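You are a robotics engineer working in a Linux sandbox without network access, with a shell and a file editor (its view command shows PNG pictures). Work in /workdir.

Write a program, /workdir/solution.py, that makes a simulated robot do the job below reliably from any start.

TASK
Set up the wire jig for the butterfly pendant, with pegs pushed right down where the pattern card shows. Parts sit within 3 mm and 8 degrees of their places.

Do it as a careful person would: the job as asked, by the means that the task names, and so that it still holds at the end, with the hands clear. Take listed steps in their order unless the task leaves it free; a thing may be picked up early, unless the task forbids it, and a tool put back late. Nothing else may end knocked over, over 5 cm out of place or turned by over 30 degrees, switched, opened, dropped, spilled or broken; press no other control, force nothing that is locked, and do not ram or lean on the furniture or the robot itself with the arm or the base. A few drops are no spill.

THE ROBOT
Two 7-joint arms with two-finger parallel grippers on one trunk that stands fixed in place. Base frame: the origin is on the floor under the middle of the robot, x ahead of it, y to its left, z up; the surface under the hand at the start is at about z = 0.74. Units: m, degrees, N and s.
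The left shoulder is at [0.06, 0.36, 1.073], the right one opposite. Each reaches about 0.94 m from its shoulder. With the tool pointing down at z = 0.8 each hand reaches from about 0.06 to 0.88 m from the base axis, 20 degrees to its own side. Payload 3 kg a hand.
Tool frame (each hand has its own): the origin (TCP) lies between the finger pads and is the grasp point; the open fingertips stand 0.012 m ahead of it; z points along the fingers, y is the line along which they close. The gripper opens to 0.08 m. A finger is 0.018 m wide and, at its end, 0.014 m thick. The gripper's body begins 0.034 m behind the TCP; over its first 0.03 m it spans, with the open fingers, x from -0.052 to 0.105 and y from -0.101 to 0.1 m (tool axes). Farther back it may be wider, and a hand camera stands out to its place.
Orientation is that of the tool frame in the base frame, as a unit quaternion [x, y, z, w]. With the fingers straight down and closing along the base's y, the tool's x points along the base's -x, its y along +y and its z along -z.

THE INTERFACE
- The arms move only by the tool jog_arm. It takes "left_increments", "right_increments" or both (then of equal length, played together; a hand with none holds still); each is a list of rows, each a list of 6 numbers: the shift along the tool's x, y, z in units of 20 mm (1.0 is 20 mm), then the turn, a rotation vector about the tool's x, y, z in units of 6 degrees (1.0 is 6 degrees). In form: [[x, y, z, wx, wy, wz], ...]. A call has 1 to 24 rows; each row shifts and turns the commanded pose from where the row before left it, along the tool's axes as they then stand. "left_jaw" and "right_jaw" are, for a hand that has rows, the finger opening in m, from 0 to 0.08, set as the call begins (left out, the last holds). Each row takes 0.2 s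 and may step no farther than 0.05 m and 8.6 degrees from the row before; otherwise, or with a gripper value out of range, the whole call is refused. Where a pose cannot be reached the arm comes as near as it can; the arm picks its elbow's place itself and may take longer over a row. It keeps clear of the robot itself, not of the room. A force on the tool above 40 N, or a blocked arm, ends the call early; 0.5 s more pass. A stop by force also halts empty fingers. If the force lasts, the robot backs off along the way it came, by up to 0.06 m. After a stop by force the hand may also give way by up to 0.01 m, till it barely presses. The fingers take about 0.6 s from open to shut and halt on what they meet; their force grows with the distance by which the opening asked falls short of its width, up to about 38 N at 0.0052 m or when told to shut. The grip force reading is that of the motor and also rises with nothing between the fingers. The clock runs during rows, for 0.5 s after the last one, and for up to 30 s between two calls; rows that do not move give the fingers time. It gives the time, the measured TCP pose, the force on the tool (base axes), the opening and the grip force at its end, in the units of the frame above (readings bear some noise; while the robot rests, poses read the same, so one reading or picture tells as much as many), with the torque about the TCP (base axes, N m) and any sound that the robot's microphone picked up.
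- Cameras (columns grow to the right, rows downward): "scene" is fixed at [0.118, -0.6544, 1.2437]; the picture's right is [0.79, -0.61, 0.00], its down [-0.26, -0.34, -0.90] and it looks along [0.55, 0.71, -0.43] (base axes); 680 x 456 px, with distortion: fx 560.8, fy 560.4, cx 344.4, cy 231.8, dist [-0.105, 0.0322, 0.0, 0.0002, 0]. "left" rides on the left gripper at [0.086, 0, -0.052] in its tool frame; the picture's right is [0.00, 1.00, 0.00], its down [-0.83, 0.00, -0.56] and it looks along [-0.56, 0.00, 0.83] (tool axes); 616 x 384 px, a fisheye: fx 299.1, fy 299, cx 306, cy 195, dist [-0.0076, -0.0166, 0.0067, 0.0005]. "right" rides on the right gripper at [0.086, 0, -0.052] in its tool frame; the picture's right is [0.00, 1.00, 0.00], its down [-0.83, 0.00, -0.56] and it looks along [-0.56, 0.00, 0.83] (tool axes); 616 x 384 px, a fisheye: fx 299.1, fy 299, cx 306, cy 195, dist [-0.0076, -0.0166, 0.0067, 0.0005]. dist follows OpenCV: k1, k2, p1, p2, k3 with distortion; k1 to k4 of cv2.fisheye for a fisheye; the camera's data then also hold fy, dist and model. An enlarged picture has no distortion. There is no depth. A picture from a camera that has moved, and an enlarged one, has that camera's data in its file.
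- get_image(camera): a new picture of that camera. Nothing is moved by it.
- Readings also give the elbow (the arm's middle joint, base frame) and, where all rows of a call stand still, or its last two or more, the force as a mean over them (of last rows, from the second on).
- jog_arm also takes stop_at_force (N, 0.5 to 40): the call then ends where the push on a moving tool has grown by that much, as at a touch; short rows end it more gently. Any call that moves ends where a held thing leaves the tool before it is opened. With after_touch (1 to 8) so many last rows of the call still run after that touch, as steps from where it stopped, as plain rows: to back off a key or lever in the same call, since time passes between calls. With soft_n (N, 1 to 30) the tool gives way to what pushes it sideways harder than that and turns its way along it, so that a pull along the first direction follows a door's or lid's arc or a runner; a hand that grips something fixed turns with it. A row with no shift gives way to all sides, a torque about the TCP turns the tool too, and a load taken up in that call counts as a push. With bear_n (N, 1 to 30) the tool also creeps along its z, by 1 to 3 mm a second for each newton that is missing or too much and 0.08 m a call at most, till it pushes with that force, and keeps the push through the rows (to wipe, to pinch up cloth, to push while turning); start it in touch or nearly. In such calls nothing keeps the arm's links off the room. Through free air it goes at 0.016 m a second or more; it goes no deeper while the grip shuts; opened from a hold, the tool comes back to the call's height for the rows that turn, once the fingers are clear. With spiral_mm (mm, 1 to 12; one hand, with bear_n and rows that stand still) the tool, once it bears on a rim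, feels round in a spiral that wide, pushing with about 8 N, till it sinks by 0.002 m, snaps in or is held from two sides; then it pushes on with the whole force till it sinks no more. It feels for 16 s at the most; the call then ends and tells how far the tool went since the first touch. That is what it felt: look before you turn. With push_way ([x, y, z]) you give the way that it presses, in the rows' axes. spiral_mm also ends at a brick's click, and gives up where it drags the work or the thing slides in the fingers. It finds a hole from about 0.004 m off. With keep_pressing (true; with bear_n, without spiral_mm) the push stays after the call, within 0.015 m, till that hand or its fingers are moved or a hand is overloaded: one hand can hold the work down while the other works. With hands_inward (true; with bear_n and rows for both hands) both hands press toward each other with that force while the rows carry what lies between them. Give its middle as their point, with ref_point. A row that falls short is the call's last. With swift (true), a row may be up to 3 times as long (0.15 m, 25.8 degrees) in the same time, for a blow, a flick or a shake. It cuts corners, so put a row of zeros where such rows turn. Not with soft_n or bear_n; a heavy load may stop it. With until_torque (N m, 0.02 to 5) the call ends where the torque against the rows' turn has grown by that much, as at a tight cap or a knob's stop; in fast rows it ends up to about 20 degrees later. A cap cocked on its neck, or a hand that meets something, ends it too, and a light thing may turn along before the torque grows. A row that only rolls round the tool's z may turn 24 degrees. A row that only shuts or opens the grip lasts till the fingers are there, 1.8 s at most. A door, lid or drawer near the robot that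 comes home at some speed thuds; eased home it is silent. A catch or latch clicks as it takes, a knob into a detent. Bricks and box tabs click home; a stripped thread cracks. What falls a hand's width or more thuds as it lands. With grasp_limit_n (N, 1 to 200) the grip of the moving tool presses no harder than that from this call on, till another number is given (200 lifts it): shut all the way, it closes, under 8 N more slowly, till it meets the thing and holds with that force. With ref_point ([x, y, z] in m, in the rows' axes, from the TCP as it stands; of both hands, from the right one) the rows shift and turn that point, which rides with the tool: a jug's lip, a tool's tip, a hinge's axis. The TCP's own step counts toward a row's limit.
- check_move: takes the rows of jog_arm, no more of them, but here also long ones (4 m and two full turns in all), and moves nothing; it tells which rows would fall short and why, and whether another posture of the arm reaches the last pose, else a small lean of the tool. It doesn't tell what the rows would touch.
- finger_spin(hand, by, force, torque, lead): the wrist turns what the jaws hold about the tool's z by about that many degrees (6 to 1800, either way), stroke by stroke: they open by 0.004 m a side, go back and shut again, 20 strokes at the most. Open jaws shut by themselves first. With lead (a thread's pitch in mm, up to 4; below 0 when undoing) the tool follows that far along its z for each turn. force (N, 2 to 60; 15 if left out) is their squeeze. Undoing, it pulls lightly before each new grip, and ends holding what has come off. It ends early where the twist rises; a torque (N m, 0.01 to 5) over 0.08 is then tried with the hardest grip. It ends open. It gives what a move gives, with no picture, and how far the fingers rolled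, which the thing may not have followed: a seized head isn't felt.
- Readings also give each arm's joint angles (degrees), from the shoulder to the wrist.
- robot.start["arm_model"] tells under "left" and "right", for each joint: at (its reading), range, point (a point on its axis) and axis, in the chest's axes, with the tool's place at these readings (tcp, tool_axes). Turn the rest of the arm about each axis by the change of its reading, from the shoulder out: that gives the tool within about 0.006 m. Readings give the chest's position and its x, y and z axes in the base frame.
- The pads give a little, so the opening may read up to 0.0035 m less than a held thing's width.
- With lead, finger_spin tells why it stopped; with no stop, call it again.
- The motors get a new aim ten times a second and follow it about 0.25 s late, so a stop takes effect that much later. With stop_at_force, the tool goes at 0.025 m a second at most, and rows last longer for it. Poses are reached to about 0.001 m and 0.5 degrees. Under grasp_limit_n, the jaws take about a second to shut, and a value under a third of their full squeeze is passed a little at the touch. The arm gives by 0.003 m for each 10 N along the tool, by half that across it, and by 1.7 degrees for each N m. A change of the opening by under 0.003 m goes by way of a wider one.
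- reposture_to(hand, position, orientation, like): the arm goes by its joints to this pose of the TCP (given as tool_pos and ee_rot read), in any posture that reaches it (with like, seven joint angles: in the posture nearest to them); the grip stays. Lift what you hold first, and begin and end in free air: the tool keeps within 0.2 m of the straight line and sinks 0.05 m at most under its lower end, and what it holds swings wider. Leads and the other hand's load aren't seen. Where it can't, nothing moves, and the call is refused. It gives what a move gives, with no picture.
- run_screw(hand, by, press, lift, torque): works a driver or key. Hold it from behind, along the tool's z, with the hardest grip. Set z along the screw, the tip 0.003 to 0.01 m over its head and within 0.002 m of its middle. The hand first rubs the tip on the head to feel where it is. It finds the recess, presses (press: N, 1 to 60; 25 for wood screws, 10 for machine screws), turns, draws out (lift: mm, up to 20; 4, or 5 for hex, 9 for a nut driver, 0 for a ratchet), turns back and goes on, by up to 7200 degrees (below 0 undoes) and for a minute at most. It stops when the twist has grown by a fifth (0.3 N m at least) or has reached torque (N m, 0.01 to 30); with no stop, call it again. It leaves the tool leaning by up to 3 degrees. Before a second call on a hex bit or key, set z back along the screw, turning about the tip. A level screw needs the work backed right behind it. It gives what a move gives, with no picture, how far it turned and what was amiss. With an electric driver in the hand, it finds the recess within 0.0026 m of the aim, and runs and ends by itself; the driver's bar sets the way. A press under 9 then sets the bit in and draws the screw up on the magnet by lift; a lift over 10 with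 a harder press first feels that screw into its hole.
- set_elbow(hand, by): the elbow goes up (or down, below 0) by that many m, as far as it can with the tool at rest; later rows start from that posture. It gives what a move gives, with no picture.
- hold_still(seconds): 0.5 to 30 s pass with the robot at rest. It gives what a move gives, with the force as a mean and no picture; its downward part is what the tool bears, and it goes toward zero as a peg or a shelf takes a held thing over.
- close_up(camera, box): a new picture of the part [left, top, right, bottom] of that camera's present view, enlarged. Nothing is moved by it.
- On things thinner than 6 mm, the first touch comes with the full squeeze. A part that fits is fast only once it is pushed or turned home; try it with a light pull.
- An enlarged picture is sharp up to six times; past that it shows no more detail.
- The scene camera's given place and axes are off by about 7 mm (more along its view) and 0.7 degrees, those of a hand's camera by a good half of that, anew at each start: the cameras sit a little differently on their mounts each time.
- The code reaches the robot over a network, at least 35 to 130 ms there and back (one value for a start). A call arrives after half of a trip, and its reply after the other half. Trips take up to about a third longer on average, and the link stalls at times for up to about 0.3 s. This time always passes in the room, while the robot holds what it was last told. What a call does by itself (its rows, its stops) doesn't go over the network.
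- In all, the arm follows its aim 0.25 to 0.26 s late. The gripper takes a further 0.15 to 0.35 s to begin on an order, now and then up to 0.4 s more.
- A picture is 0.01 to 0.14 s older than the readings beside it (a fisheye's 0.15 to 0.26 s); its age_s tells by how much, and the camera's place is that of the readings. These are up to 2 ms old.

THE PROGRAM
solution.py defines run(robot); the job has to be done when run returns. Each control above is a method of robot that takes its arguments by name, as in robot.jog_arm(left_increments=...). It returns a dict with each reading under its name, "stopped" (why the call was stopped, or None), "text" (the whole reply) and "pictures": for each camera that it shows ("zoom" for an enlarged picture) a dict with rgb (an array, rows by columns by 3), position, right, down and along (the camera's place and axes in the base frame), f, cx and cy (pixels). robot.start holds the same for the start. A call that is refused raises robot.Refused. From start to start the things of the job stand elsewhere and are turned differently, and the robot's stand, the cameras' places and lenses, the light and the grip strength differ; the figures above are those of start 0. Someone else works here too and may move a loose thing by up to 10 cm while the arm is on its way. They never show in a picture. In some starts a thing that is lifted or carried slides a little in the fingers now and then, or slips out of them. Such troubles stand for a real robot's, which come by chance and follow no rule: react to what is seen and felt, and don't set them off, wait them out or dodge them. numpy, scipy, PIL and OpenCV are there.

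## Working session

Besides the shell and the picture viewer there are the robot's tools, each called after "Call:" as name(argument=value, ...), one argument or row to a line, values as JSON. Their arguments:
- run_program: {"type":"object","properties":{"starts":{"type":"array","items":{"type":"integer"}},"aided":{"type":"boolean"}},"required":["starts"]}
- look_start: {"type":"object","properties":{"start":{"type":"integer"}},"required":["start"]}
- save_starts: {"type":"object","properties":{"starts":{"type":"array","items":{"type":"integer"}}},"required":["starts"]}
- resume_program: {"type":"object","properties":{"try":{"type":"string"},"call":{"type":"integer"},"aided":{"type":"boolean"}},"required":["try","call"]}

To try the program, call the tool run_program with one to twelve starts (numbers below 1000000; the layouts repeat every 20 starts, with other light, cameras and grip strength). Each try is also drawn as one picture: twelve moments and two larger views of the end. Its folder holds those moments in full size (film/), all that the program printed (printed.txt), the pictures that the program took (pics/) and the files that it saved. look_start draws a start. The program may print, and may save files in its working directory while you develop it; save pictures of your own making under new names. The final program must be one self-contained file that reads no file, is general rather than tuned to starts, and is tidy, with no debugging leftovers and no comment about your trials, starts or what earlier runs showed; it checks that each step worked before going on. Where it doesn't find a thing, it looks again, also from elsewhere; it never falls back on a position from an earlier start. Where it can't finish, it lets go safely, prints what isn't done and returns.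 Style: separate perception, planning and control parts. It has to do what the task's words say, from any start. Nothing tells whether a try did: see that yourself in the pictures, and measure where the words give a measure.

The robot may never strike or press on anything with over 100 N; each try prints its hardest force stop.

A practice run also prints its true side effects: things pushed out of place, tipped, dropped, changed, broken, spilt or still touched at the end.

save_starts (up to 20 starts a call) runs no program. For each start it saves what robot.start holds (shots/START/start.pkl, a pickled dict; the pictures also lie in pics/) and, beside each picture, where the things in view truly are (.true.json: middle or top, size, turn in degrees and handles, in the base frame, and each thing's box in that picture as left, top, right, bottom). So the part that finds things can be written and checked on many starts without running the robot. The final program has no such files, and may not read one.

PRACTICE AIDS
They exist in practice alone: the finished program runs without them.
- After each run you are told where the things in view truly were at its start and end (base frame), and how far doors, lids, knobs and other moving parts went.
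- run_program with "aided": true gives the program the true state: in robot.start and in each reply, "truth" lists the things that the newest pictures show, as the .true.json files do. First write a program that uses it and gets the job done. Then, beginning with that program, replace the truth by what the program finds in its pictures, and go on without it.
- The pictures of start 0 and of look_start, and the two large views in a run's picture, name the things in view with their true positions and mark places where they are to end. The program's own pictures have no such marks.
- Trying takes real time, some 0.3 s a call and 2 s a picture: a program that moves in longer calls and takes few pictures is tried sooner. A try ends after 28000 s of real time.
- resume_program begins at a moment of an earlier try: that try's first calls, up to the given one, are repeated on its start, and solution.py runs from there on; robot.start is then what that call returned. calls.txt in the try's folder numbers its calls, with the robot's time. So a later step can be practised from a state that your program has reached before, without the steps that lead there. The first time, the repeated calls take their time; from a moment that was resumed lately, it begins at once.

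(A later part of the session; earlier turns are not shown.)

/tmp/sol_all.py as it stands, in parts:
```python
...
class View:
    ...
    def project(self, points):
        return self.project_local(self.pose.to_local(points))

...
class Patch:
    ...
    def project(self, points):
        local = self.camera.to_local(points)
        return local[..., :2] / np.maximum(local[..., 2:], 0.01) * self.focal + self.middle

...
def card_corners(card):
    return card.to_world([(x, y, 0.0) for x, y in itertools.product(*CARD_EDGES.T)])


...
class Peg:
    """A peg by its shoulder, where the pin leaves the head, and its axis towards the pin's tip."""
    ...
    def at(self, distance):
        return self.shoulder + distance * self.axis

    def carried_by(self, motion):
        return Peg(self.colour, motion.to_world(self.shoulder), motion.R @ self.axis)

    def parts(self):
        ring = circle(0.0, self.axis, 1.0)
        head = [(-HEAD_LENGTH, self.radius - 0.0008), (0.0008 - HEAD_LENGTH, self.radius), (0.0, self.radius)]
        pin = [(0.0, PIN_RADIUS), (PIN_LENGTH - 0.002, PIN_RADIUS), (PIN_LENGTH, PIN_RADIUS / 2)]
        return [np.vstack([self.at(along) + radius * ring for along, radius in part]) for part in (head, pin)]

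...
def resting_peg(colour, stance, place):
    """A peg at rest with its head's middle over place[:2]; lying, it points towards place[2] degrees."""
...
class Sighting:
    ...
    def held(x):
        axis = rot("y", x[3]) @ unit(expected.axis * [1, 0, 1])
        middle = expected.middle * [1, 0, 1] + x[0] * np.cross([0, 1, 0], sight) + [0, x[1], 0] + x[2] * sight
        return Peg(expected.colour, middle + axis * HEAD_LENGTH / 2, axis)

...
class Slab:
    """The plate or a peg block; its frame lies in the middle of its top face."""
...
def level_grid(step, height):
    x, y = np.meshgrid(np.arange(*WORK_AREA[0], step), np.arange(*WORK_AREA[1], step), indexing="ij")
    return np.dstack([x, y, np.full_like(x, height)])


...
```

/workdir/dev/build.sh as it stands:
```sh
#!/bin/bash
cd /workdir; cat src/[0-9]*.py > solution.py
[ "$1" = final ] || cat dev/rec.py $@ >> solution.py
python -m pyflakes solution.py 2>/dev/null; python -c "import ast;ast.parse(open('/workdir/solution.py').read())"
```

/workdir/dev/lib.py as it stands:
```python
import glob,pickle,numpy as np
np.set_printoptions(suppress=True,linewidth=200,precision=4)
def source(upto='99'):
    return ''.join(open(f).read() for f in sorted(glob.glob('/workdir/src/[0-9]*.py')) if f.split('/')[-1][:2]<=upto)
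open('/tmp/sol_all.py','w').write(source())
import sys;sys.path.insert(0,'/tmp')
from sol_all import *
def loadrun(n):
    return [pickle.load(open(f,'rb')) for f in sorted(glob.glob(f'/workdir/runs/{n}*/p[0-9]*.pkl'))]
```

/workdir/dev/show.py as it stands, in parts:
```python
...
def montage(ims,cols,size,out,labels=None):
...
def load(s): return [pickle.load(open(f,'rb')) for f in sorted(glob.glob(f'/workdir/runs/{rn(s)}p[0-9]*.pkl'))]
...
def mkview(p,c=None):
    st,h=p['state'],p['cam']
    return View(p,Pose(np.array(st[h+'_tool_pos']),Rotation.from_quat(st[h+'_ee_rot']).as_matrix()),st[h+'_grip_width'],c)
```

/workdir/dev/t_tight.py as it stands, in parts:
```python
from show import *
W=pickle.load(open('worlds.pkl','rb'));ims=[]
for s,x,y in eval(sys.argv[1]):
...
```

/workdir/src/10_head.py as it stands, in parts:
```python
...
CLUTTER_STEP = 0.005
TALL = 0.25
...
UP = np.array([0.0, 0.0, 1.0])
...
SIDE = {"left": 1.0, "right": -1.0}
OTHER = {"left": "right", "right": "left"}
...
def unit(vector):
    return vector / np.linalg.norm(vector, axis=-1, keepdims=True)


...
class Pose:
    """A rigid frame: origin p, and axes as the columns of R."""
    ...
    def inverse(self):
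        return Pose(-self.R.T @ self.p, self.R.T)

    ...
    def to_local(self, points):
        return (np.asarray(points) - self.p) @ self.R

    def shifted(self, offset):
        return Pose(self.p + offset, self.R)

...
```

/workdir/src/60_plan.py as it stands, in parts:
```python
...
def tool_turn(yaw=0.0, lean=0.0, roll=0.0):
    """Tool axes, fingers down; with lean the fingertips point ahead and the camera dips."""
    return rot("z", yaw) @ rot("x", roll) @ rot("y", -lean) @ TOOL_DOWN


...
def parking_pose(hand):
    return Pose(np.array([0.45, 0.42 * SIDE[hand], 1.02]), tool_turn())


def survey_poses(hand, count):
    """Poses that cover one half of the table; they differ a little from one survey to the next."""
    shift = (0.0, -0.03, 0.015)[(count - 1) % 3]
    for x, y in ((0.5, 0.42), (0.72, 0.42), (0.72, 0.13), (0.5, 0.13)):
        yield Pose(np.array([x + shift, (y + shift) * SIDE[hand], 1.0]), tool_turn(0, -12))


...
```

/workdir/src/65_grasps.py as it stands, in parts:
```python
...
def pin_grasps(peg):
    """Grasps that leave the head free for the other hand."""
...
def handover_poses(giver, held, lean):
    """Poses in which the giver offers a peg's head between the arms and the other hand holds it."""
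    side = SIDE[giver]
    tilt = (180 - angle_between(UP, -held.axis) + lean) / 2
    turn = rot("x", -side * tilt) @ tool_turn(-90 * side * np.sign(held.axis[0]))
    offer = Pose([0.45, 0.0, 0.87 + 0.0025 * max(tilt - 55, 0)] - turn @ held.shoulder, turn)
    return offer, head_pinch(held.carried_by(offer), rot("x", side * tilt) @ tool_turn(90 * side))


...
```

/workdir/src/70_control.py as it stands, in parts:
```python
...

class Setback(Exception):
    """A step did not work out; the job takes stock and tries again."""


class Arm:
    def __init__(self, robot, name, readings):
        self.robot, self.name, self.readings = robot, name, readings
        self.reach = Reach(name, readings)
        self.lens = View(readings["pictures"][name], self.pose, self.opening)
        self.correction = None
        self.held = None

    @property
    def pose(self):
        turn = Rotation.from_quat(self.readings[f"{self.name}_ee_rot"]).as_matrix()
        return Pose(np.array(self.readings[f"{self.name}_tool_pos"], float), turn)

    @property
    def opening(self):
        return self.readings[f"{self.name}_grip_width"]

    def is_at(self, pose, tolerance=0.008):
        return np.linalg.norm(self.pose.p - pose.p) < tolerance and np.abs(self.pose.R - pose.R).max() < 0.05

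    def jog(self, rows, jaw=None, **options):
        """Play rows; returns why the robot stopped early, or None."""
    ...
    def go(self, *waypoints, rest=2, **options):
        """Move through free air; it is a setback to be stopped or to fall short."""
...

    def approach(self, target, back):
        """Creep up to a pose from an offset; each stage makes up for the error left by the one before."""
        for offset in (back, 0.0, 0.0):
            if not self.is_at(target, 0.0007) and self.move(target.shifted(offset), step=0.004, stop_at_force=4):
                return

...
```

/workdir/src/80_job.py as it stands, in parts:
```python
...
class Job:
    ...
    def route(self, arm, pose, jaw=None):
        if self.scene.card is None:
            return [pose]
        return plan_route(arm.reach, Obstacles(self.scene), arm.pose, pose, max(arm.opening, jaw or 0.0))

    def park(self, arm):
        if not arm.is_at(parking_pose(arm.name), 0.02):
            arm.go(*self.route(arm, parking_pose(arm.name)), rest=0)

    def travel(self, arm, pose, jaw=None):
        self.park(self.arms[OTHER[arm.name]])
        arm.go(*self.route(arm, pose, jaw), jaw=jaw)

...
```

Call:
run_program(
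  starts=[0],
  aided=true,
)

```text
start 0: the program crashed; ended at 505 s after 284 calls; force stops 0; side effects: jig blue is still touched; picture: runs/011_start0/film.png
truly, at the start (base frame, m): wire jig plate middle [0.583, 0.028, 0.748], turned -79.0 degrees; blue jig peg middle [0.619, 0.388, 0.749], turned 179.0 degrees; gold jig peg middle [0.677, 0.326, 0.761], turned 89.0 degrees; red jig peg middle [0.676, 0.278, 0.761], turned 89.0 degrees; black jig peg middle [0.736, 0.406, 0.746], turned 43.0 degrees; black jig peg middle [0.716, 0.179, 0.746], turned 176.0 degrees; black jig peg middle [0.643, -0.332, 0.746], turned 120.0 degrees; red jig peg middle [0.665, -0.135, 0.761], turned 87.0 degrees; blue jig peg middle [0.663, -0.183, 0.761], turned 87.0 degrees; red jig peg middle [0.661, -0.231, 0.761], turned 87.0 degrees; black jig peg middle [0.726, -0.051, 0.746], turned 60.0 degrees; gold jig peg middle [0.733, -0.294, 0.755], turned 151.0 degrees; green jig peg middle [0.617, -0.133, 0.761], turned 87.0 degrees; dark peg block middle [0.663, -0.183, 0.749], turned -93.0 degrees; green jig peg middle [0.627, 0.231, 0.761], turned 89.0 degrees; green jig peg middle [0.675, 0.23, 0.761], turned 89.0 degrees
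truly, at the end (base frame, m): wire jig plate middle [0.583, 0.028, 0.748], turned -79.0 degrees; blue jig peg middle [0.525, 0.113, 0.816], turned -2.0 degrees; gold jig peg middle [0.628, -0.018, 0.759], turned -27.0 degrees; red jig peg middle [0.6, 0.032, 0.759], turned 59.0 degrees; black jig peg middle [0.59, -0.007, 0.759], turned -54.0 degrees; black jig peg middle [0.716, 0.179, 0.746], turned 176.0 degrees; black jig peg middle [0.643, -0.332, 0.746], turned 120.0 degrees; red jig peg middle [0.53, 0.017, 0.759], turned 102.0 degrees; blue jig peg middle [0.554, -0.015, 0.759], turned 43.0 degrees; red jig peg middle [0.565, 0.024, 0.759], turned 103.0 degrees; black jig peg middle [0.726, -0.051, 0.746], turned 60.0 degrees; gold jig peg middle [0.733, -0.294, 0.755], turned 151.0 degrees; green jig peg middle [0.627, 0.231, 0.761], turned 89.0 degrees; green jig peg middle [0.675, 0.23, 0.761], turned 89.0 degrees; pale peg block middle [0.676, 0.278, 0.749], turned -91.0 degrees; green jig peg middle [0.617, -0.133, 0.761], turned 87.0 degrees
Taking stock again: a gold peg is not where it was
Taking stock again: stopped in row 16 (left hand): the held thing left the tool; the commanded pose is now the measured one
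gold peg set in B8
red peg set in C5
red peg set in G5
blue peg set in F7
red peg set in E5
black peg set in D7
Taking stock again: the blue peg does not go into F3
Taking stock again: the right hand falls short of [0.52  0.2   0.817]
Traceback (most recent call last):
  File "solution.py", line 1688, in run
    r=Recorder(robot);r.job=Job(r);r.job.run()
                                   ~~~~~~~~~^^
  File "solution.py", line 1633, in run
    self.clear_hands()
    ~~~~~~~~~~~~~~~~^^
  File "solution.py", line 1607, in clear_hands
    self.put_down(arm)
    ~~~~~~~~~~~~~^^^^^
  File "solution.py", line 1590, in put_down
    self.travel(arm, pose.shifted(HOVER * UP))
    ~~~~~~~~~~~^^^^^^^^^^^^^^^^^^^^^^^^^^^^^^^
  File "solution.py", line 1409, in travel
    arm.go(*self.route(arm, pose, jaw), jaw=jaw)
    ~~~~~~^^^^^^^^^^^^^^^^^^^^^^^^^^^^^^^^^^^^^^
  File "solution.py", line 1349, in go
    raise Setback(f"the {self.name} hand falls short of {waypoints[-1].p.round(3)}")
<run_path>.Setback: the right hand falls short of [0.52  0.2   0.817]
```

```bash
cd /workdir; grep -v "^    c\|^  p" runs/011_start0/log.txt | cut -c1-330; grep -n "push_home" runs/011_start0/log.txt | tail -22 | cut -c1-230
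```

```text
SURVEY [0.583  0.0277 0.7554] 2 [('gol', 0.68, 0.32, 'ated', 2.7), ('blu', 0.62, 0.39, 'ying', 3.8), ('bla', 0.74, 0.4, 'ying', 2.8), ('red', 0.68, 0.28, 'ated', 1.6), ('bla', 0.72, 0.17, 'ying', 3.7), ('red', 0.66, -0.14, 'ated', 3.6), ('red', 0.66, -0.23, 'ated', 3.6), ('bla', 0.73, -0.06, 'ying', 3.7), ('gol', 0.73, -0.29, ' 
NEXT ('gold [ 0.7327 -0.2945  0.752 ] [-0. -0. -1.]', 'on its pin', 2.7)
  PLAN gold [ 0.733  -0.2947  0.752 ] [-0. -0. -1.] right>right B8 lean0 yaw-0 at [ 0.733  -0.2947  0.7683] w0.0240 d[ 5.4 30.  30.  30. ]
  REFINE [-0.3  0.2  0. ] 0
SETBACK a gold peg is not where it was
SURVEY [0.5828 0.0274 0.7556] 2 [('blu', 0.62, 0.39, 'ying', 3.7), ('red', 0.68, 0.28, 'ated', 2.1), ('bla', 0.74, 0.4, 'ying', 2.7), ('gol', 0.68, 0.32, 'ated', 1.8), ('bla', 0.71, 0.17, 'ying', 3.7), ('blu', 0.66, -0.18, 'ated', 3.1), ('red', 0.66, -0.14, 'ated', 3.6), ('red', 0.66, -0.23, 'ated', 3.6), ('bla', 0.73, -0.06, 'y
NEXT ('gold [0.6774 0.3239 0.758 ] [-0. -0. -1.]', 'seated', 1.8)
  PLAN gold [0.6773 0.3251 0.758 ] [-0. -0. -1.] left>left B2 lean0 yaw30 at [0.6773 0.3251 0.7743] w0.0240 d[ 4.   8.7 30.  30. ]
  REFINE [-0.2  0.3  0. ] 0
SETBACK stopped in row 16 (left hand): the held thing left the tool; the commanded pose is now the measured one
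SURVEY [0.5824 0.0273 0.7563] 2 [('blu', 0.62, 0.39, 'ying', 3.7), ('bla', 0.74, 0.4, 'ying', 2.8), ('red', 0.68, 0.28, 'ated', 1.6), ('bla', 0.71, 0.17, 'ying', 3.7), ('gol', 0.62, 0.04, 'ated', 2.9), ('blu', 0.66, -0.18, 'ated', 3.0), ('red', 0.66, -0.14, 'ated', 3.6), ('red', 0.66, -0.23, 'ated', 3.5), ('bla', 0.79, 0.4, 'yin
NEXT ('gold [0.6153 0.0403 0.756 ] [-0. -0. -1.]', 'seated', 2.9)
  PLAN gold [0.612  0.0492 0.768 ] [-0.31  0.95  0.  ] left>right B8 lean15 yaw-72 at [0.6086 0.0597 0.7743] w0.0048 d[ 5.7 30.  30.  30. ]
  REFINE [-0.   0.3  0. ] 0
  PLATE [-0.   0.2 -0.4]
  HELD gold [0.0036 0.0001 0.0179] [ 0.26 -0.    0.96] -> gold [0.0037 0.0001 0.0178] [0.28 0.   0.96]
NEXT ('red [0.6756 0.2763 0.758 ] [-0. -0. -1.]', 'seated', 1.6)
  PLAN red [0.6759 0.2771 0.758 ] [-0. -0. -1.] left>left C5 lean0 yaw0 at [0.6759 0.2771 0.7743] w0.0160 d[ 4.   8.6 30.  30. ]
  REFINE [0.1 0.4 0. ] 0
  PLATE [ 0.6  0.4 -0.5]
  HELD red [-0.0006 -0.0009  0.0157] [ 0.01 -0.    1.  ] -> red [-0.0022 -0.0005  0.0173] [0.04 0.   1.  ]
NEXT ('red [ 0.664  -0.1359  0.758 ] [-0. -0. -1.]', 'seated', 3.6)
  PLAN red [ 0.6644 -0.1354  0.758 ] [-0. -0. -1.] right>right G5 lean0 yaw30 at [ 0.6644 -0.1354  0.7743] w0.0160 d[ 4.   9.3 30.  30. ]
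  REFINE [-0.1  0.1  0. ] 0
  PLATE [-0.6 -0.4  0.6]
  HELD red [ 0.0001 -0.0001  0.0162] [-0. -0.  1.] -> red [-0.0007  0.0001  0.0172] [0.02 0.   1.  ]
NEXT ('blue [ 0.6623 -0.1833  0.758 ] [-0. -0. -1.]', 'seated', 3.4)
  PLAN blue [ 0.6623 -0.1831  0.758 ] [-0. -0. -1.] right>right F7 lean0 yaw30 at [ 0.6623 -0.1831  0.7743] w0.0190 d[ 4.  10.1 30.  30. ]
  REFINE [ 0.  -0.1  0. ] 0
  PLATE [ 0.1 -0.4  0.1]
  HELD blue [-0.0004 -0.0001  0.0159] [0. 0. 1.] -> blue [-0.0008  0.0003  0.0161] [0.05 0.   1.  ]
NEXT ('red [ 0.6603 -0.2313  0.758 ] [-0. -0. -1.]', 'seated', 3.9)
  PLAN red [ 0.6602 -0.2313  0.758 ] [-0. -0. -1.] right>right E5 lean0 yaw15 at [ 0.6602 -0.2313  0.7743] w0.0160 d[ 4. 30. 30. 30.]
  REFINE [-0.4  0.3  0. ] 0
  PLATE [-0.1  0.4 -0.2]
  HELD red [0.0003 0.     0.0172] [ 0. -0.  1.] -> red [-0.0005 -0.0003  0.0179] [0.01 0.   1.  ]
NEXT ('black [0.7337 0.4069 0.7465] [-0.67  0.74  0.  ]', 'lying', 3.8)
  PLAN black [0.7341 0.4083 0.7465] [-0.67  0.74  0.  ] left>right D7 lean15 yaw-48 at [0.7268 0.4164 0.7538] w0.0048 d[29.8 30.  30.  15.5]
  REFINE [-0.5  1.   0. ] 1
  PLATE [ 0.1  0.3 -0. ]
  HELD black [ 0.0035 -0.      0.0181] [0.26 0.02 0.97] -> black [ 0.0002 -0.0003  0.0214] [0.26 0.   0.97]
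NEXT ('blue [0.618  0.384  0.7495] [-0.1  -0.99  0.  ]', 'lying', 3.7)
  PLAN blue [0.6182 0.3846 0.7495] [-0.1  -0.99  0.  ] left>right F3 lean15 yaw-96 at [0.6171 0.3737 0.7558] w0.0048 d[11.4 30.  30.  30. ]
  REFINE [-0.2  1.   0. ] 5
  PLATE [ 0.1 -0.3 -0.2]
  HELD blue [0.0032 0.0008 0.0172] [0.26 0.08 0.96] -> blue [-0.006   0.0002  0.0284] [0.4  0.   0.92]
  PLATE [-0.1  0.4  0.1]
  HELD blue [-0.006   0.0002  0.0284] [0.4  0.   0.92] -> blue [-0.006  -0.0002  0.028 ] [0.41 0.   0.91]
  PLATE [ 0.2 -0.3  0.2]
  HELD blue [-0.006  -0.0002  0.028 ] [0.41 0.   0.91] -> blue [-0.0067  0.      0.0286] [0.42 0.   0.91]
SETBACK the blue peg does not go into F3
SETBACK the right hand falls short of [0.52  0.2   0.817]
SETBACK the right hand falls short of [0.52  0.2   0.817]
91:    c182 handle/seat/push_home right [0.5524, -0.0142, 0.7722] F[0.5, 0.3, 0.2] w0.0176 stopped in row 10 (right hand): the force on the tool changed by as much as was asked; the commanded pose now lies on the row's line, as fa
106:    c199 handle/seat/push_home/approach right [0.5644, 0.0232, 0.7963] F[0.7, 0.2, -0.4] w0.0143 
107:    c200 handle/seat/push_home/approach right [0.5643, 0.0246, 0.7884] F[-1.0, 0.3, 0.4] w0.0143 
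108:    c201 handle/seat/push_home/approach right [0.5635, 0.0238, 0.7886] F[-0.1, 0.2, -0.6] w0.0143 
109:    c202 handle/seat/push_home right [0.5629, 0.0245, 0.7851] F[0.3, -0.9, -0.1] w0.0143 stopped in row 4 (right hand): the force on the tool changed by as much as was asked; the commanded pose now lies on the row's line, as f
110:    c203 handle/seat/push_home right [0.5643, 0.0239, 0.7728] F[0.3, -0.2, 1.7] w0.0143 stopped in row 3 (right hand): it sank and bears again, or is held from two sides; the commanded pose is now the measured one
128:    c230 handle/seat/push_home/approach right [0.5835, -0.0102, 0.8006] F[-0.4, 0.6, 0.3] w0.0118 
129:    c231 handle/seat/push_home/approach right [0.5847, -0.0094, 0.7917] F[-0.1, -0.3, 0.3] w0.0118 
130:    c232 handle/seat/push_home right [0.5851, -0.0107, 0.7848] F[0.5, -0.3, 0.8] w0.0118 stopped in row 5 (right hand): the force on the tool changed by as much as was asked; the commanded pose now lies on the row's line, as f
131:    c233 handle/seat/push_home right [0.5894, -0.0077, 0.7726] F[-0.3, -0.5, 1.4] w0.0118 stopped in row 3 (right hand): it sank and bears again, or is held from two sides; the commanded pose is now the measured one
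149:    c260 handle/seat/push_home/approach right [0.524, 0.0606, 0.8012] F[-0.5, -0.1, -0.7] w0.0177 
150:    c261 handle/seat/push_home/approach right [0.5249, 0.0601, 0.7938] F[0.0, -1.0, -0.3] w0.0177 
151:    c262 handle/seat/push_home/approach right [0.5243, 0.0594, 0.7949] F[0.7, -0.2, 0.0] w0.0177 
152:    c263 handle/seat/push_home right [0.5237, 0.06, 0.7854] F[0.5, 0.9, 0.6] w0.0177 stopped in row 7 (right hand): the force on the tool changed by as much as was asked; the commanded pose now lies on the row's line, as far a
157:    c268 handle/seat/push_home/approach right [0.5242, 0.0604, 0.8014] F[-0.1, 0.0, 0.6] w0.0177 
158:    c269 handle/seat/push_home/approach right [0.5241, 0.0615, 0.7935] F[-0.3, 0.4, 0.0] w0.0177 
159:    c270 handle/seat/push_home/approach right [0.5242, 0.0609, 0.7943] F[-0.2, -0.8, -0.1] w0.0177 
160:    c271 handle/seat/push_home right [0.5227, 0.0606, 0.7852] F[0.2, -0.2, 0.9] w0.0177 stopped in row 7 (right hand): the force on the tool changed by as much as was asked; the commanded pose now lies on the row's line, as fa
165:    c276 handle/seat/push_home/approach right [0.524, 0.062, 0.8014] F[0.0, 1.1, 0.5] w0.0177 
166:    c277 handle/seat/push_home/approach right [0.5224, 0.0608, 0.7945] F[-0.5, 0.3, -0.3] w0.0177 
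167:    c278 handle/seat/push_home/approach right [0.5224, 0.0609, 0.7936] F[0.3, -0.3, -0.2] w0.0177 
168:    c279 handle/seat/push_home right [0.5231, 0.0607, 0.785] F[-0.6, 0.9, -0.5] w0.0177 stopped in row 7 (right hand): the force on the tool changed by as much as was asked; the commanded pose now lies on the row's line, as fa
```

View /workdir/runs/011_start0/film.png

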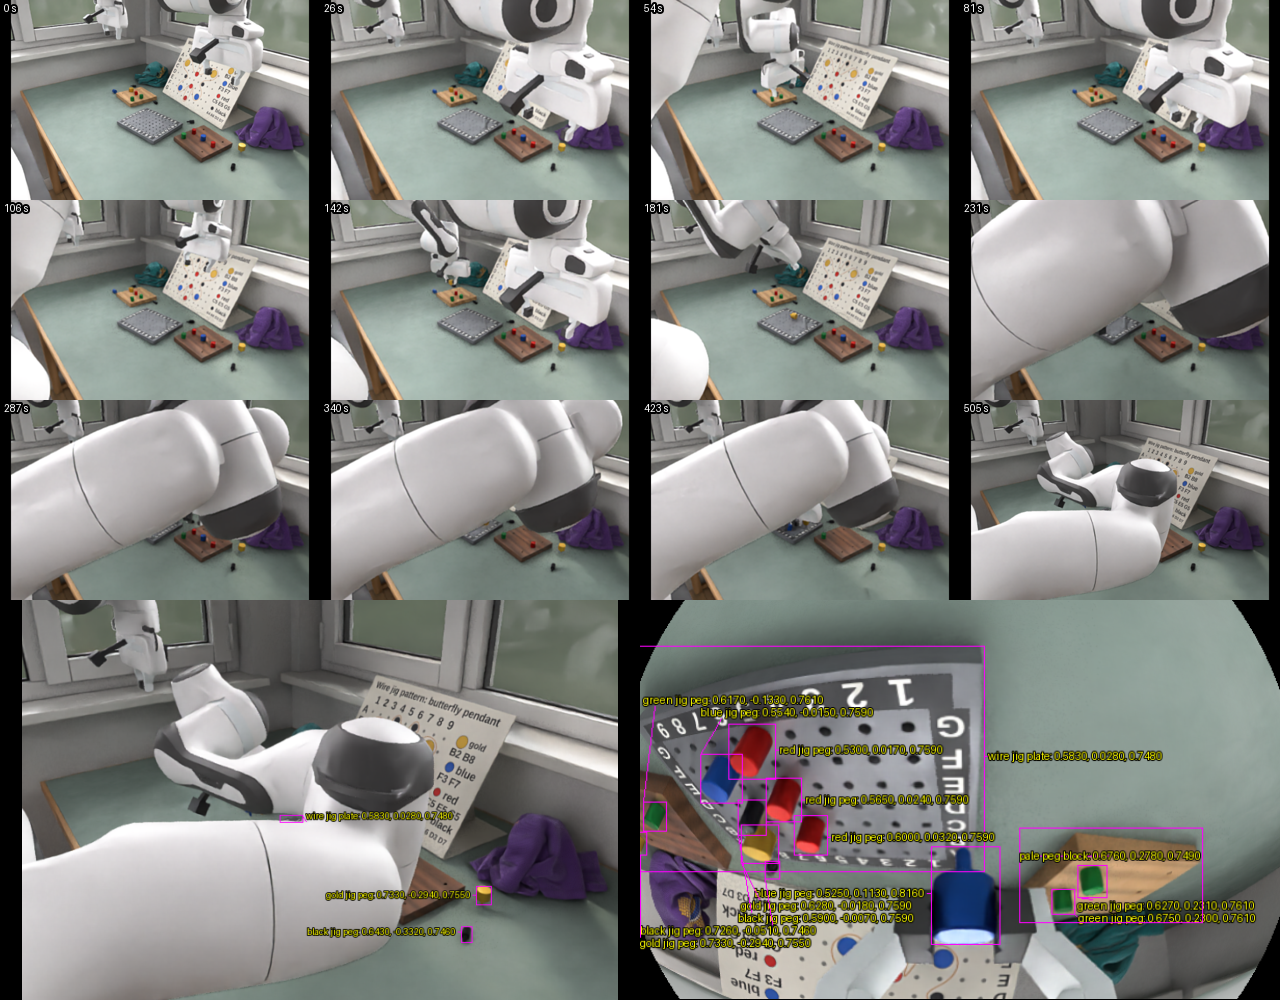

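```bash
cd /workdir/dev && cat >> show.py <<'E'
def rv(p):
    v=mkview(p,p['cor'] and Pose(*p['cor']));v.rec=p;return v
def rslabs(p): return [Slab(Pose(a,b),c) for a,b,c in p['slabs']]
def draw(im,v,peg,col=(0,255,0)):
    for q in peg.parts(): cv2.polylines(im,[cv2.convexHull(v.project(q).round().astype(np.int32))],True,col,1)
def near(p,name,pt): return min([t for t in p['truth'] if name in t['name']],key=lambda t:np.linalg.norm(t['centre']-pt),default=None)
E
cat > t_x.py <<'E'
from show import *
P=loadrun('011');ims=[];L=[]
for k,p in enumerate(P):
    v=rv(p)
    if p['tag']=='handle/seat' and p['held'] and p['f']>800:
        h=Peg(*p['held']);w=h.carried_by(v.tool);t=near(p,h.colour,w.shoulder);im=v.rgb.copy();draw(im,v,w)
        print(k,h.colour,'exp',(h.at(-.003)*1e3).round(1),'true',(v.tool.to_local(t['centre'])*1e3).round(1),t['tilt'],p['state'][p['cam']+'_elbow'],p['state'][p['cam']+'_joint angles']);ims.append(im);L.append(k)
ims=ims[:7];L=L[:7]
for k,p in enumerate(P):
    if p['tag']=='handle/pick' and len(ims)<8:
        v=rv(p);im=v.rgb.copy();draw(im,v,Peg(*p['cur'][:3]));ims.append(im);L.append(k)
montage(ims,4,380,'v1.png',L)
E
python t_x.py
```

```text
45 gold exp [ 2.8  0.1 15. ] true [ 2.9  0.3 14.7] 0 [0.351, -0.3779, 1.2197] [163.7, -53.0, -130.5, 106.8, -68.6, 35.9, 42.9]
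50 red exp [-0.7 -0.9 12.7] true [-1.  -0.5 12.7] 1 [0.3415, 0.3572, 1.2383] [-11.7, 48.9, 46.6, 105.7, -48.2, 46.7, 30.4]
55 red exp [ 0.1 -0.  13.2] true [-0.1 -0.1 12.8] 0 [0.3652, -0.3947, 1.1787] [159.1, -64.4, -113.3, 109.9, -71.0, 61.1, 33.6]
60 blue exp [-0.5 -0.1 12.9] true [-0.9 -0.5 12.4] 1 [0.3665, -0.4232, 1.1733] [154.1, -66.5, -111.7, 109.7, -72.5, 62.9, -0.1]
65 red exp [ 0.3  0.1 14.2] true [-0.4 -0.4 14.4] 0 [0.3719, -0.3822, 1.1663] [162.1, -66.1, -114.4, 102.7, -69.3, 62.8, 44.6]
70 black exp [ 2.8 -0.1 15.2] true [ 2.9  0.2 13.3] 0 [0.3566, -0.3798, 1.2067] [161.9, -58.1, -119.9, 108.4, -81.7, 56.4, 98.5]
75 blue exp [ 2.4  0.5 14.3] true [ 2.7  0.  14.6] 1 [0.3738, -0.4117, 1.1424] [156.1, -72.4, -111.3, 108.9, -75.4, 49.9, -12.7]
77 blue exp [-7.2  0.2 25.6] true [ 3.1 -0.3 14.2] 9 [0.382, -0.3765, 1.1241] [162.8, -77.0, -104.3, 111.9, -105.8, 80.4, 112.2]
79 blue exp [-7.3 -0.2 25.3] true [ 2.3  0.2 14. ] 9 [0.3829, -0.3765, 1.1173] [162.8, -78.2, -103.7, 111.8, -106.9, 81.5, 112.4]
```

View /workdir/dev/v1.png

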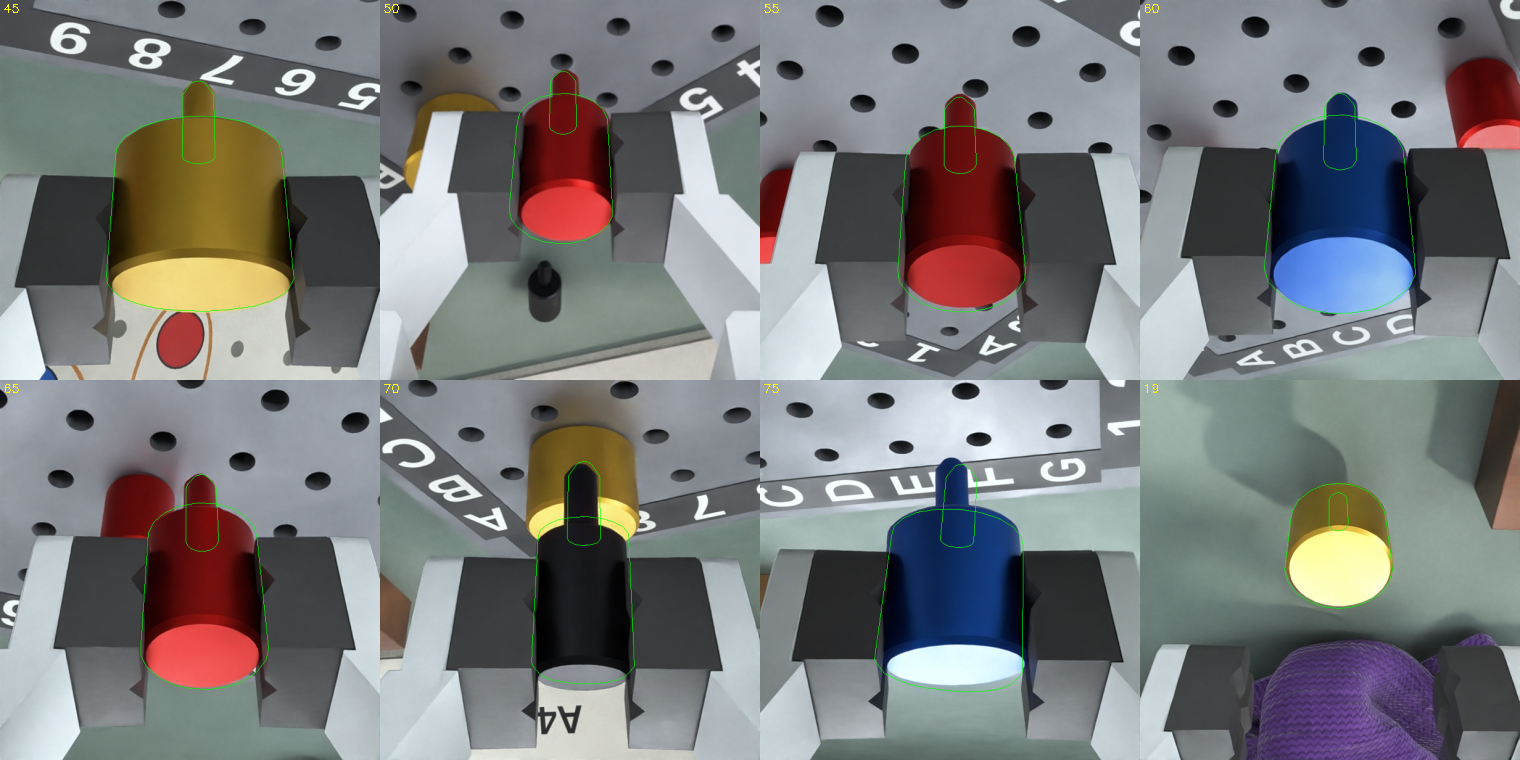

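```bash
cd /workdir/dev && cat > t_x.py <<'E'
from show import *
P=loadrun('011')
for h in SIDE:
  for k,p in enumerate(P[:54]):
    if p['cam']==h and (k<19 or k>28): s=p['state'];print(k,h[0],p['tag'][-10:],np.round(s[h+'_tool_pos'],2),np.round(s[h+'_joint angles']).astype(int),np.round(s[h+'_elbow'],2))
st=pickle.load(open('../shots/0/start.pkl','rb'));print({k:np.round(v,3).tolist() for k,v in st['arm_model']['right'].items()})
E
python t_x.py
```

```text
0 l survey [0.5  0.42 1.  ] [ -1  -6  -6 135  -2  63  -6] [0.11 0.37 1.4 ]
1 l survey [0.72 0.42 1.  ] [-1 32 -5 82  1 79 -6] [0.3  0.37 1.3 ]
2 l survey [0.72 0.13 1.  ] [16 39  3 70  2 82 18] [0.31 0.28 1.26]
3 l survey [0.5  0.13 1.  ] [ 20   2   6 125   6  64  23] [0.14 0.32 1.39]
8 l cate_plate [0.57 0.02 0.89] [ 29  24   5 114  -3  42 -67] [0.23 0.25 1.33]
9 l cate_plate [0.59 0.02 0.94] [37 28 -5 96  2 66 -2] [0.24 0.23 1.31]
10 l cate_plate [0.58 0.04 0.9 ] [ 48  25 -17 113  10  43  62] [0.22 0.22 1.33]
11 l cate_plate [0.56 0.04 0.88] [ 34  20  -1 131   2  11  -2] [0.22 0.26 1.34]
30 l handle [0.75 0.32 0.88] [ 16  44 -17  81  13  66  -7] [0.33 0.31 1.24]
31 l andle/pick [0.68 0.32 0.82] [ 24  36 -22 111  21  37  20] [0.3  0.29 1.28]
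32 l survey [0.52 0.43 1.  ] [ 20  -4 -28 132  -4  64  -6] [0.12 0.38 1.39]
33 l survey [0.74 0.44 1.  ] [ 10  37 -23  76  12  81 -13] [0.31 0.34 1.28]
34 l survey [0.73 0.14 1.  ] [ 27  43 -17  65  14  85  11] [0.31 0.26 1.25]
35 l survey [0.52 0.15 1.  ] [ 39   3 -15 124   6  64  20] [0.15 0.32 1.39]
42 l handle [0.67 0.01 0.88] [ 39  47 -13  75  10  69  -5] [0.3  0.19 1.23]
43 l andle/pick [0.61 0.06 0.82] [ 35  35  -6 110   6  36 -47] [0.27 0.23 1.29]
47 l handle [0.74 0.27 0.88] [-23  53  44  79 -35  73  18] [0.35 0.42 1.21]
48 l andle/pick [0.67 0.28 0.81] [-32  44  41 109 -42  43  34] [0.32 0.46 1.26]
49 l andle/seat [0.6  0.03 0.81] [-12  49  47 106 -48  47  30] [0.34 0.36 1.24]
50 l andle/seat [0.6  0.03 0.81] [-12  49  47 106 -48  47  30] [0.34 0.36 1.24]
51 l andle/seat [0.6  0.03 0.82] [-13  47  47 108 -49  45  31] [0.34 0.36 1.25]
4 r survey [ 0.5  -0.42  1.  ] [ -2  -6  -6 134  -2  63  -6] [ 0.11 -0.37  1.39]
5 r survey [ 0.72 -0.42  1.  ] [-2 32 -4 82  1 79 -6] [ 0.29 -0.37  1.3 ]
6 r survey [ 0.72 -0.13  1.  ] [16 39  3 70  2 82 19] [ 0.31 -0.28  1.27]
7 r survey [ 0.5  -0.13  1.  ] [ 19   2   7 126   5  63  23] [ 0.15 -0.32  1.39]
12 r cate_plate [0.58 0.02 0.9 ] [ 27  29  10 105  -7  46  73] [ 0.25 -0.24  1.31]
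13 r cate_plate [0.59 0.04 0.94] [ 20  36  21  86 -13  70   8] [ 0.28 -0.24  1.28]
14 r cate_plate [0.57 0.04 0.9 ] [  9  34  33 103 -23  50 -55] [ 0.29 -0.28  1.29]
15 r cate_plate [0.56 0.02 0.88] [ 21  25  15 123 -20  16  14] [ 0.24 -0.27  1.33]
16 r /read_card [ 0.52 -0.05  1.03] [ 38  -4  -3 138 -51  25  78] [ 0.11 -0.33  1.39]
17 r /read_card [ 0.52 -0.05  1.03] [ 38  -4  -3 138 -51  25  78] [ 0.11 -0.33  1.39]
18 r handle [ 0.77 -0.35  0.87] [  6  46 -10  78  16  63  45] [ 0.34 -0.34  1.23]
29 r /read_card [ 0.52 -0.05  1.03] [ 21  -4  14 138 -50  24  77] [ 0.11 -0.32  1.39]
36 r survey [ 0.52 -0.44  1.  ] [ 24  -4 -33 131  -4  64  -6] [ 0.12 -0.38  1.39]
37 r survey [ 0.73 -0.44  1.  ] [ 13  37 -27  77  14  81 -14] [ 0.31 -0.34  1.28]
38 r survey [ 0.73 -0.14  1.  ] [ 29  43 -20  65  16  86  10] [ 0.31 -0.25  1.25]
39 r survey [ 0.52 -0.15  1.  ] [ 45   4 -22 123   6  64  20] [ 0.15 -0.31  1.38]
40 r /read_card [ 0.52 -0.05  1.03] [ 45  -4 -10 138 -51  26  78] [ 0.11 -0.33  1.39]
41 r /read_card [ 0.52 -0.05  1.03] [ 45  -4 -10 138 -51  26  78] [ 0.11 -0.33  1.39]
44 r andle/seat [ 0.63 -0.02  0.81] [ 164  -53 -130  107  -69   36   43] [ 0.35 -0.38  1.22]
45 r andle/seat [ 0.63 -0.02  0.81] [ 164  -53 -130  107  -69   36   43] [ 0.35 -0.38  1.22]
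46 r andle/seat [ 0.63 -0.02  0.82] [ 154  -65 -116  106  -84   48   47] [ 0.36 -0.43  1.17]
52 r handle [ 0.73 -0.11  0.88] [ 164  -68 -117   69  -54   84   23] [ 0.37 -0.37  1.16]
53 r andle/pick [ 0.66 -0.13  0.81] [ 147  -66 -116  100  -68   62   26] [ 0.35 -0.46  1.17]Traceback (most recent call last):
  File "/workdir/dev/t_x.py", line 6, in <module>
    st=pickle.load(open('../shots/0/start.pkl','rb'));print({k:np.round(v,3).tolist() for k,v in st['arm_model']['right'].items()})
                                                               ~~~~~~~~^^^^^
    return _wrapfunc(a, 'round', decimals=decimals, out=out)
    return _wrapit(obj, method, *args, **kwds)
    result = getattr(arr, method)(*args, **kwds)
numpy._core._exceptions._UFuncOutputCastingError: Cannot cast ufunc 'multiply' output from dtype('float64') to dtype('bool') with casting rule 'same_kind'
```

```bash
cd /workdir && cat > dev/ed.py <<'E'
def sub(f,a,b):
    f='/workdir/src/'+f;s=open(f).read(); assert s.count(a)>=1,(f,a); open(f,'w').write(s.replace(a,b,1))
def cut(f,a,b,new):
    f='/workdir/src/'+f;s=open(f).read(); i=s.index(a); j=s.index(b,i+1) if b else len(s); open(f,'w').write(s[:i]+new+s[j:])
E
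cd dev; python - <<'E'
from ed import *
sub('60_plan.py','[0.45, 0.42 * SIDE[hand], 1.02]','[0.56, 0.5 * SIDE[hand], 0.95]')
sub('65_grasps.py','[0.45, 0.0, 0.87','[0.55, 0.0, 0.87')
sub('70_control.py','    def is_at(','''    @property
    def contorted(self):
        shoulder, _, upper_arm = self.readings[f"{self.name}_joint angles"][:3]
        return abs(shoulder) > 70 or abs(upper_arm) > 30

    def is_at(''')
sub('70_control.py','    def approach(','''    def straighten(self):
        """Bring the elbow back on top, with the hand where it is."""
        self.readings.update(self.robot.reposture_to(hand=self.name, position=self.pose.p.tolist(), like=EASY_POSTURE,
                                                     orientation=Rotation.from_matrix(self.pose.R).as_quat().tolist()))

    def approach(''')
sub('70_control.py','class Setback','EASY_POSTURE = [-15.0, 12.0, 0.0, 122.0, 0.0, 58.0, -15.0]\n\n\nclass Setback')
sub('80_job.py','''parking_pose(arm.name)), rest=0)
''','''parking_pose(arm.name)), rest=0)
        if arm.contorted:
            arm.straighten()
''')
sub('80_job.py','''        arm.go(*self.route(arm, pose, jaw), jaw=jaw)''','''        if arm.contorted and not arm.held:
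            self.park(arm)
        arm.go(*self.route(arm, pose, jaw), jaw=jaw)''')
from show import *
W=pickle.load(open('worlds.pkl','rb'));g=level_grid(CLUTTER_STEP,0)
for s,w in W.items():
    m=(w.heights>=TALL)&(g[...,0]<0.75);y=g[...,1][m]
    print(s,y[y<0].max(initial=-9).round(2),y[y>0].min(initial=9).round(2),card_corners(w.card)[:,0].min().round(2),end=' | ')
E
cat > ho.py <<'E'
def run(robot):
    j=Job(robot)
    def J(a): return np.round(a.readings[a.name+'_joint angles']).astype(int).tolist()
    for g in SIDE:
        G,T=j.arms[g],j.arms[OTHER[g]]
        for name,peg,k,lean in (('lyA',resting_peg('red',('lying',.74),(.7,.3*SIDE[g],0)),0,15),('lyB',resting_peg('red',('lying',.74),(.7,.3*SIDE[g],180)),6,24),('head',resting_peg('red',('on its head',.74),(.5,.3*SIDE[g],0)),0,15)):
            try:
                gr=list(pin_grasps(peg))[k][1];G.held=None
                j.travel(G,gr.pose.shifted(.13*UP));G.held=peg.carried_by(gr.pose.inverse())
                o,h=handover_poses(g,G.held,lean);ax=G.held.carried_by(o).axis
                j.travel(G,o);print(g,name,'offer',J(G),'park',J(T))
                T.go(h.shifted(-.09*ax),h.shifted(-.01*ax),jaw=.03);print('   hold',J(T))
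                G.held=None;G.go(G.pose.shifted(.06*unit(ax-G.pose.R[:,2])));j.park(G)
                T.go(Pose(np.array([.6,.15*SIDE[g],.85]),tool_turn(0,15)));print('   after',J(T))
            except Exception as e: print('FAIL',g,name,str(e)[:150],J(G),J(T))
            j.park(T);j.park(G)
E
./build.sh dev/ho.py
```

```text
0 -0.61 0.71 0.79 | 1 -9.0 0.62 0.77 | 2 -0.61 0.72 0.79 | 3 -0.66 0.67 0.78 | 4 -0.66 0.66 0.88 | 5 -0.56 0.76 0.77 | 6 -0.61 0.72 0.78 | 7 -0.51 9.0 0.78 | 8 -0.56 0.77 0.79 | 9 -0.61 0.72 0.78 | 10 -0.71 0.62 0.77 | 11 -0.61 0.71 0.79 | 12 -0.61 0.72 0.79 | 13 -0.56 0.76 0.79 | 14 -0.66 0.67 0.79 | 15 -0.56 0.76 0.85 | 16 -0.56 0.76 0.82 | 17 -0.71 0.62 0.83 | 18 -0.56 0.76 0.9 | 19 -0.56 0.76 0.84 | 
```

Call:
run_program(
  starts=[0],
  aided=true,
)

```text
start 0: the program ran to its end; ended at 176 s after 51 calls; force stops 0; side effects: none; picture: runs/012_start0/film.png
truly, at the start (base frame, m): wire jig plate middle [0.583, 0.028, 0.748], turned -79.0 degrees; blue jig peg middle [0.619, 0.388, 0.749], turned 179.0 degrees; gold jig peg middle [0.677, 0.326, 0.761], turned 89.0 degrees; red jig peg middle [0.676, 0.278, 0.761], turned 89.0 degrees; black jig peg middle [0.736, 0.406, 0.746], turned 43.0 degrees; black jig peg middle [0.716, 0.179, 0.746], turned 176.0 degrees; black jig peg middle [0.643, -0.332, 0.746], turned 120.0 degrees; red jig peg middle [0.665, -0.135, 0.761], turned 87.0 degrees; blue jig peg middle [0.663, -0.183, 0.761], turned 87.0 degrees; red jig peg middle [0.661, -0.231, 0.761], turned 87.0 degrees; black jig peg middle [0.726, -0.051, 0.746], turned 60.0 degrees; gold jig peg middle [0.733, -0.294, 0.755], turned 151.0 degrees; green jig peg middle [0.617, -0.133, 0.761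], turned 87.0 degrees; dark peg block middle [0.663, -0.183, 0.749], turned -93.0 degrees; green jig peg middle [0.627, 0.231, 0.761], turned 89.0 degrees; green jig peg middle [0.675, 0.23, 0.761], turned 89.0 degrees
truly, at the end (base frame, m): wire jig plate middle [0.583, 0.028, 0.748], turned -79.0 degrees; blue jig peg middle [0.619, 0.388, 0.749], turned 179.0 degrees; gold jig peg middle [0.677, 0.326, 0.761], turned 89.0 degrees; red jig peg middle [0.676, 0.278, 0.761], turned 89.0 degrees; black jig peg middle [0.736, 0.406, 0.746], turned 43.0 degrees; black jig peg middle [0.716, 0.179, 0.746], turned 176.0 degrees; black jig peg middle [0.643, -0.332, 0.746], turned 120.0 degrees; red jig peg middle [0.665, -0.135, 0.761], turned 87.0 degrees; blue jig peg middle [0.663, -0.183, 0.761], turned 87.0 degrees; red jig peg middle [0.661, -0.231, 0.761], turned 87.0 degrees; black jig peg middle [0.726, -0.051, 0.746], turned 60.0 degrees; gold jig peg middle [0.733, -0.294, 0.755], turned 151.0 degrees; pale peg block middle [0.676, 0.278, 0.749], turned -91.0 degrees; green jig peg middle [0.627, 0.231, 0.761], turned 89.0 degrees; green jig peg middle [0.675, 0.23, 0.761], turned 89.0 degrees; teal beaded t-shirt middle [0.876, 0.401, 0.774], its own corners (two of the hem, then the upper outer ends) [[0.955, 0.409, 0.741], [0.884, 0.397, 0.741], [0.827, 0.499, 0.741], [0.931, 0.325, 0.741]], the middle of its top edge [0.789, 0.425, 0.748], 20% lying open
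left lyA offer [0, 29, 30, 123, 79, 34, 44] park [-8, 5, -8, 132, 1, 43, -16]
   hold [9, 23, 19, 124, 81, 40, -134]
   after [72, 52, -34, 87, 22, 39, 35]
left lyB offer [-40, 62, 68, 130, 16, 7, -100] park [-13, 6, -3, 132, 1, 43, -16]
   hold [4, 23, 23, 124, 85, 42, -138]
   after [72, 51, -33, 88, 21, 38, 35]
left head offer [6, 25, 12, 125, 102, 76, 28] park [-12, 5, -3, 132, 1, 43, -16]
   hold [-5, 25, 22, 126, 98, 73, -152]
   after [71, 51, -32, 88, 20, 38, 36]
right lyA offer [-3, 30, 32, 123, 77, 33, 45] park [-5, 5, -11, 132, 2, 43, -17]
   hold [11, 23, 17, 124, 82, 40, -134]
   after [73, 52, -35, 87, 25, 39, 34]
right lyB offer [-40, 63, 68, 130, 10, 7, -96] park [-12, 6, -4, 131, 1, 44, -16]
   hold [3, 23, 24, 125, 84, 42, -138]
   after [72, 52, -33, 87, 21, 39, 36]
right head offer [5, 25, 13, 126, 102, 76, 28] park [-12, 5, -4, 132, 1, 43, -16]
   hold [-3, 24, 20, 127, 99, 74, -152]
   after [72, 51, -33, 88, 21, 38, 36]
```

```bash
cd /workdir/dev && python - <<'E'
from show import *
S=[2,7,16,19,1,17]
montage([cv2.imread(f'../shots/{s}/pics/000_scene.png')[...,::-1] for s in S],3,420,'v1.png',S)
from ed import *
sub('60_plan.py','[0.56, 0.5 * SIDE[hand], 0.95]','[0.57, 0.42 * SIDE[hand], 0.96]')
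sub('60_plan.py','(0.0, -0.03, 0.015)','(0.0, -0.03, -0.015)')
sub('70_control.py','[-15.0, 12.0, 0.0, 122.0, 0.0, 58.0, -15.0]','[-5.0, 8.0, 0.0, 128.0, 0.0, 45.0, -5.0]')
E
```

```text
(no output)
```

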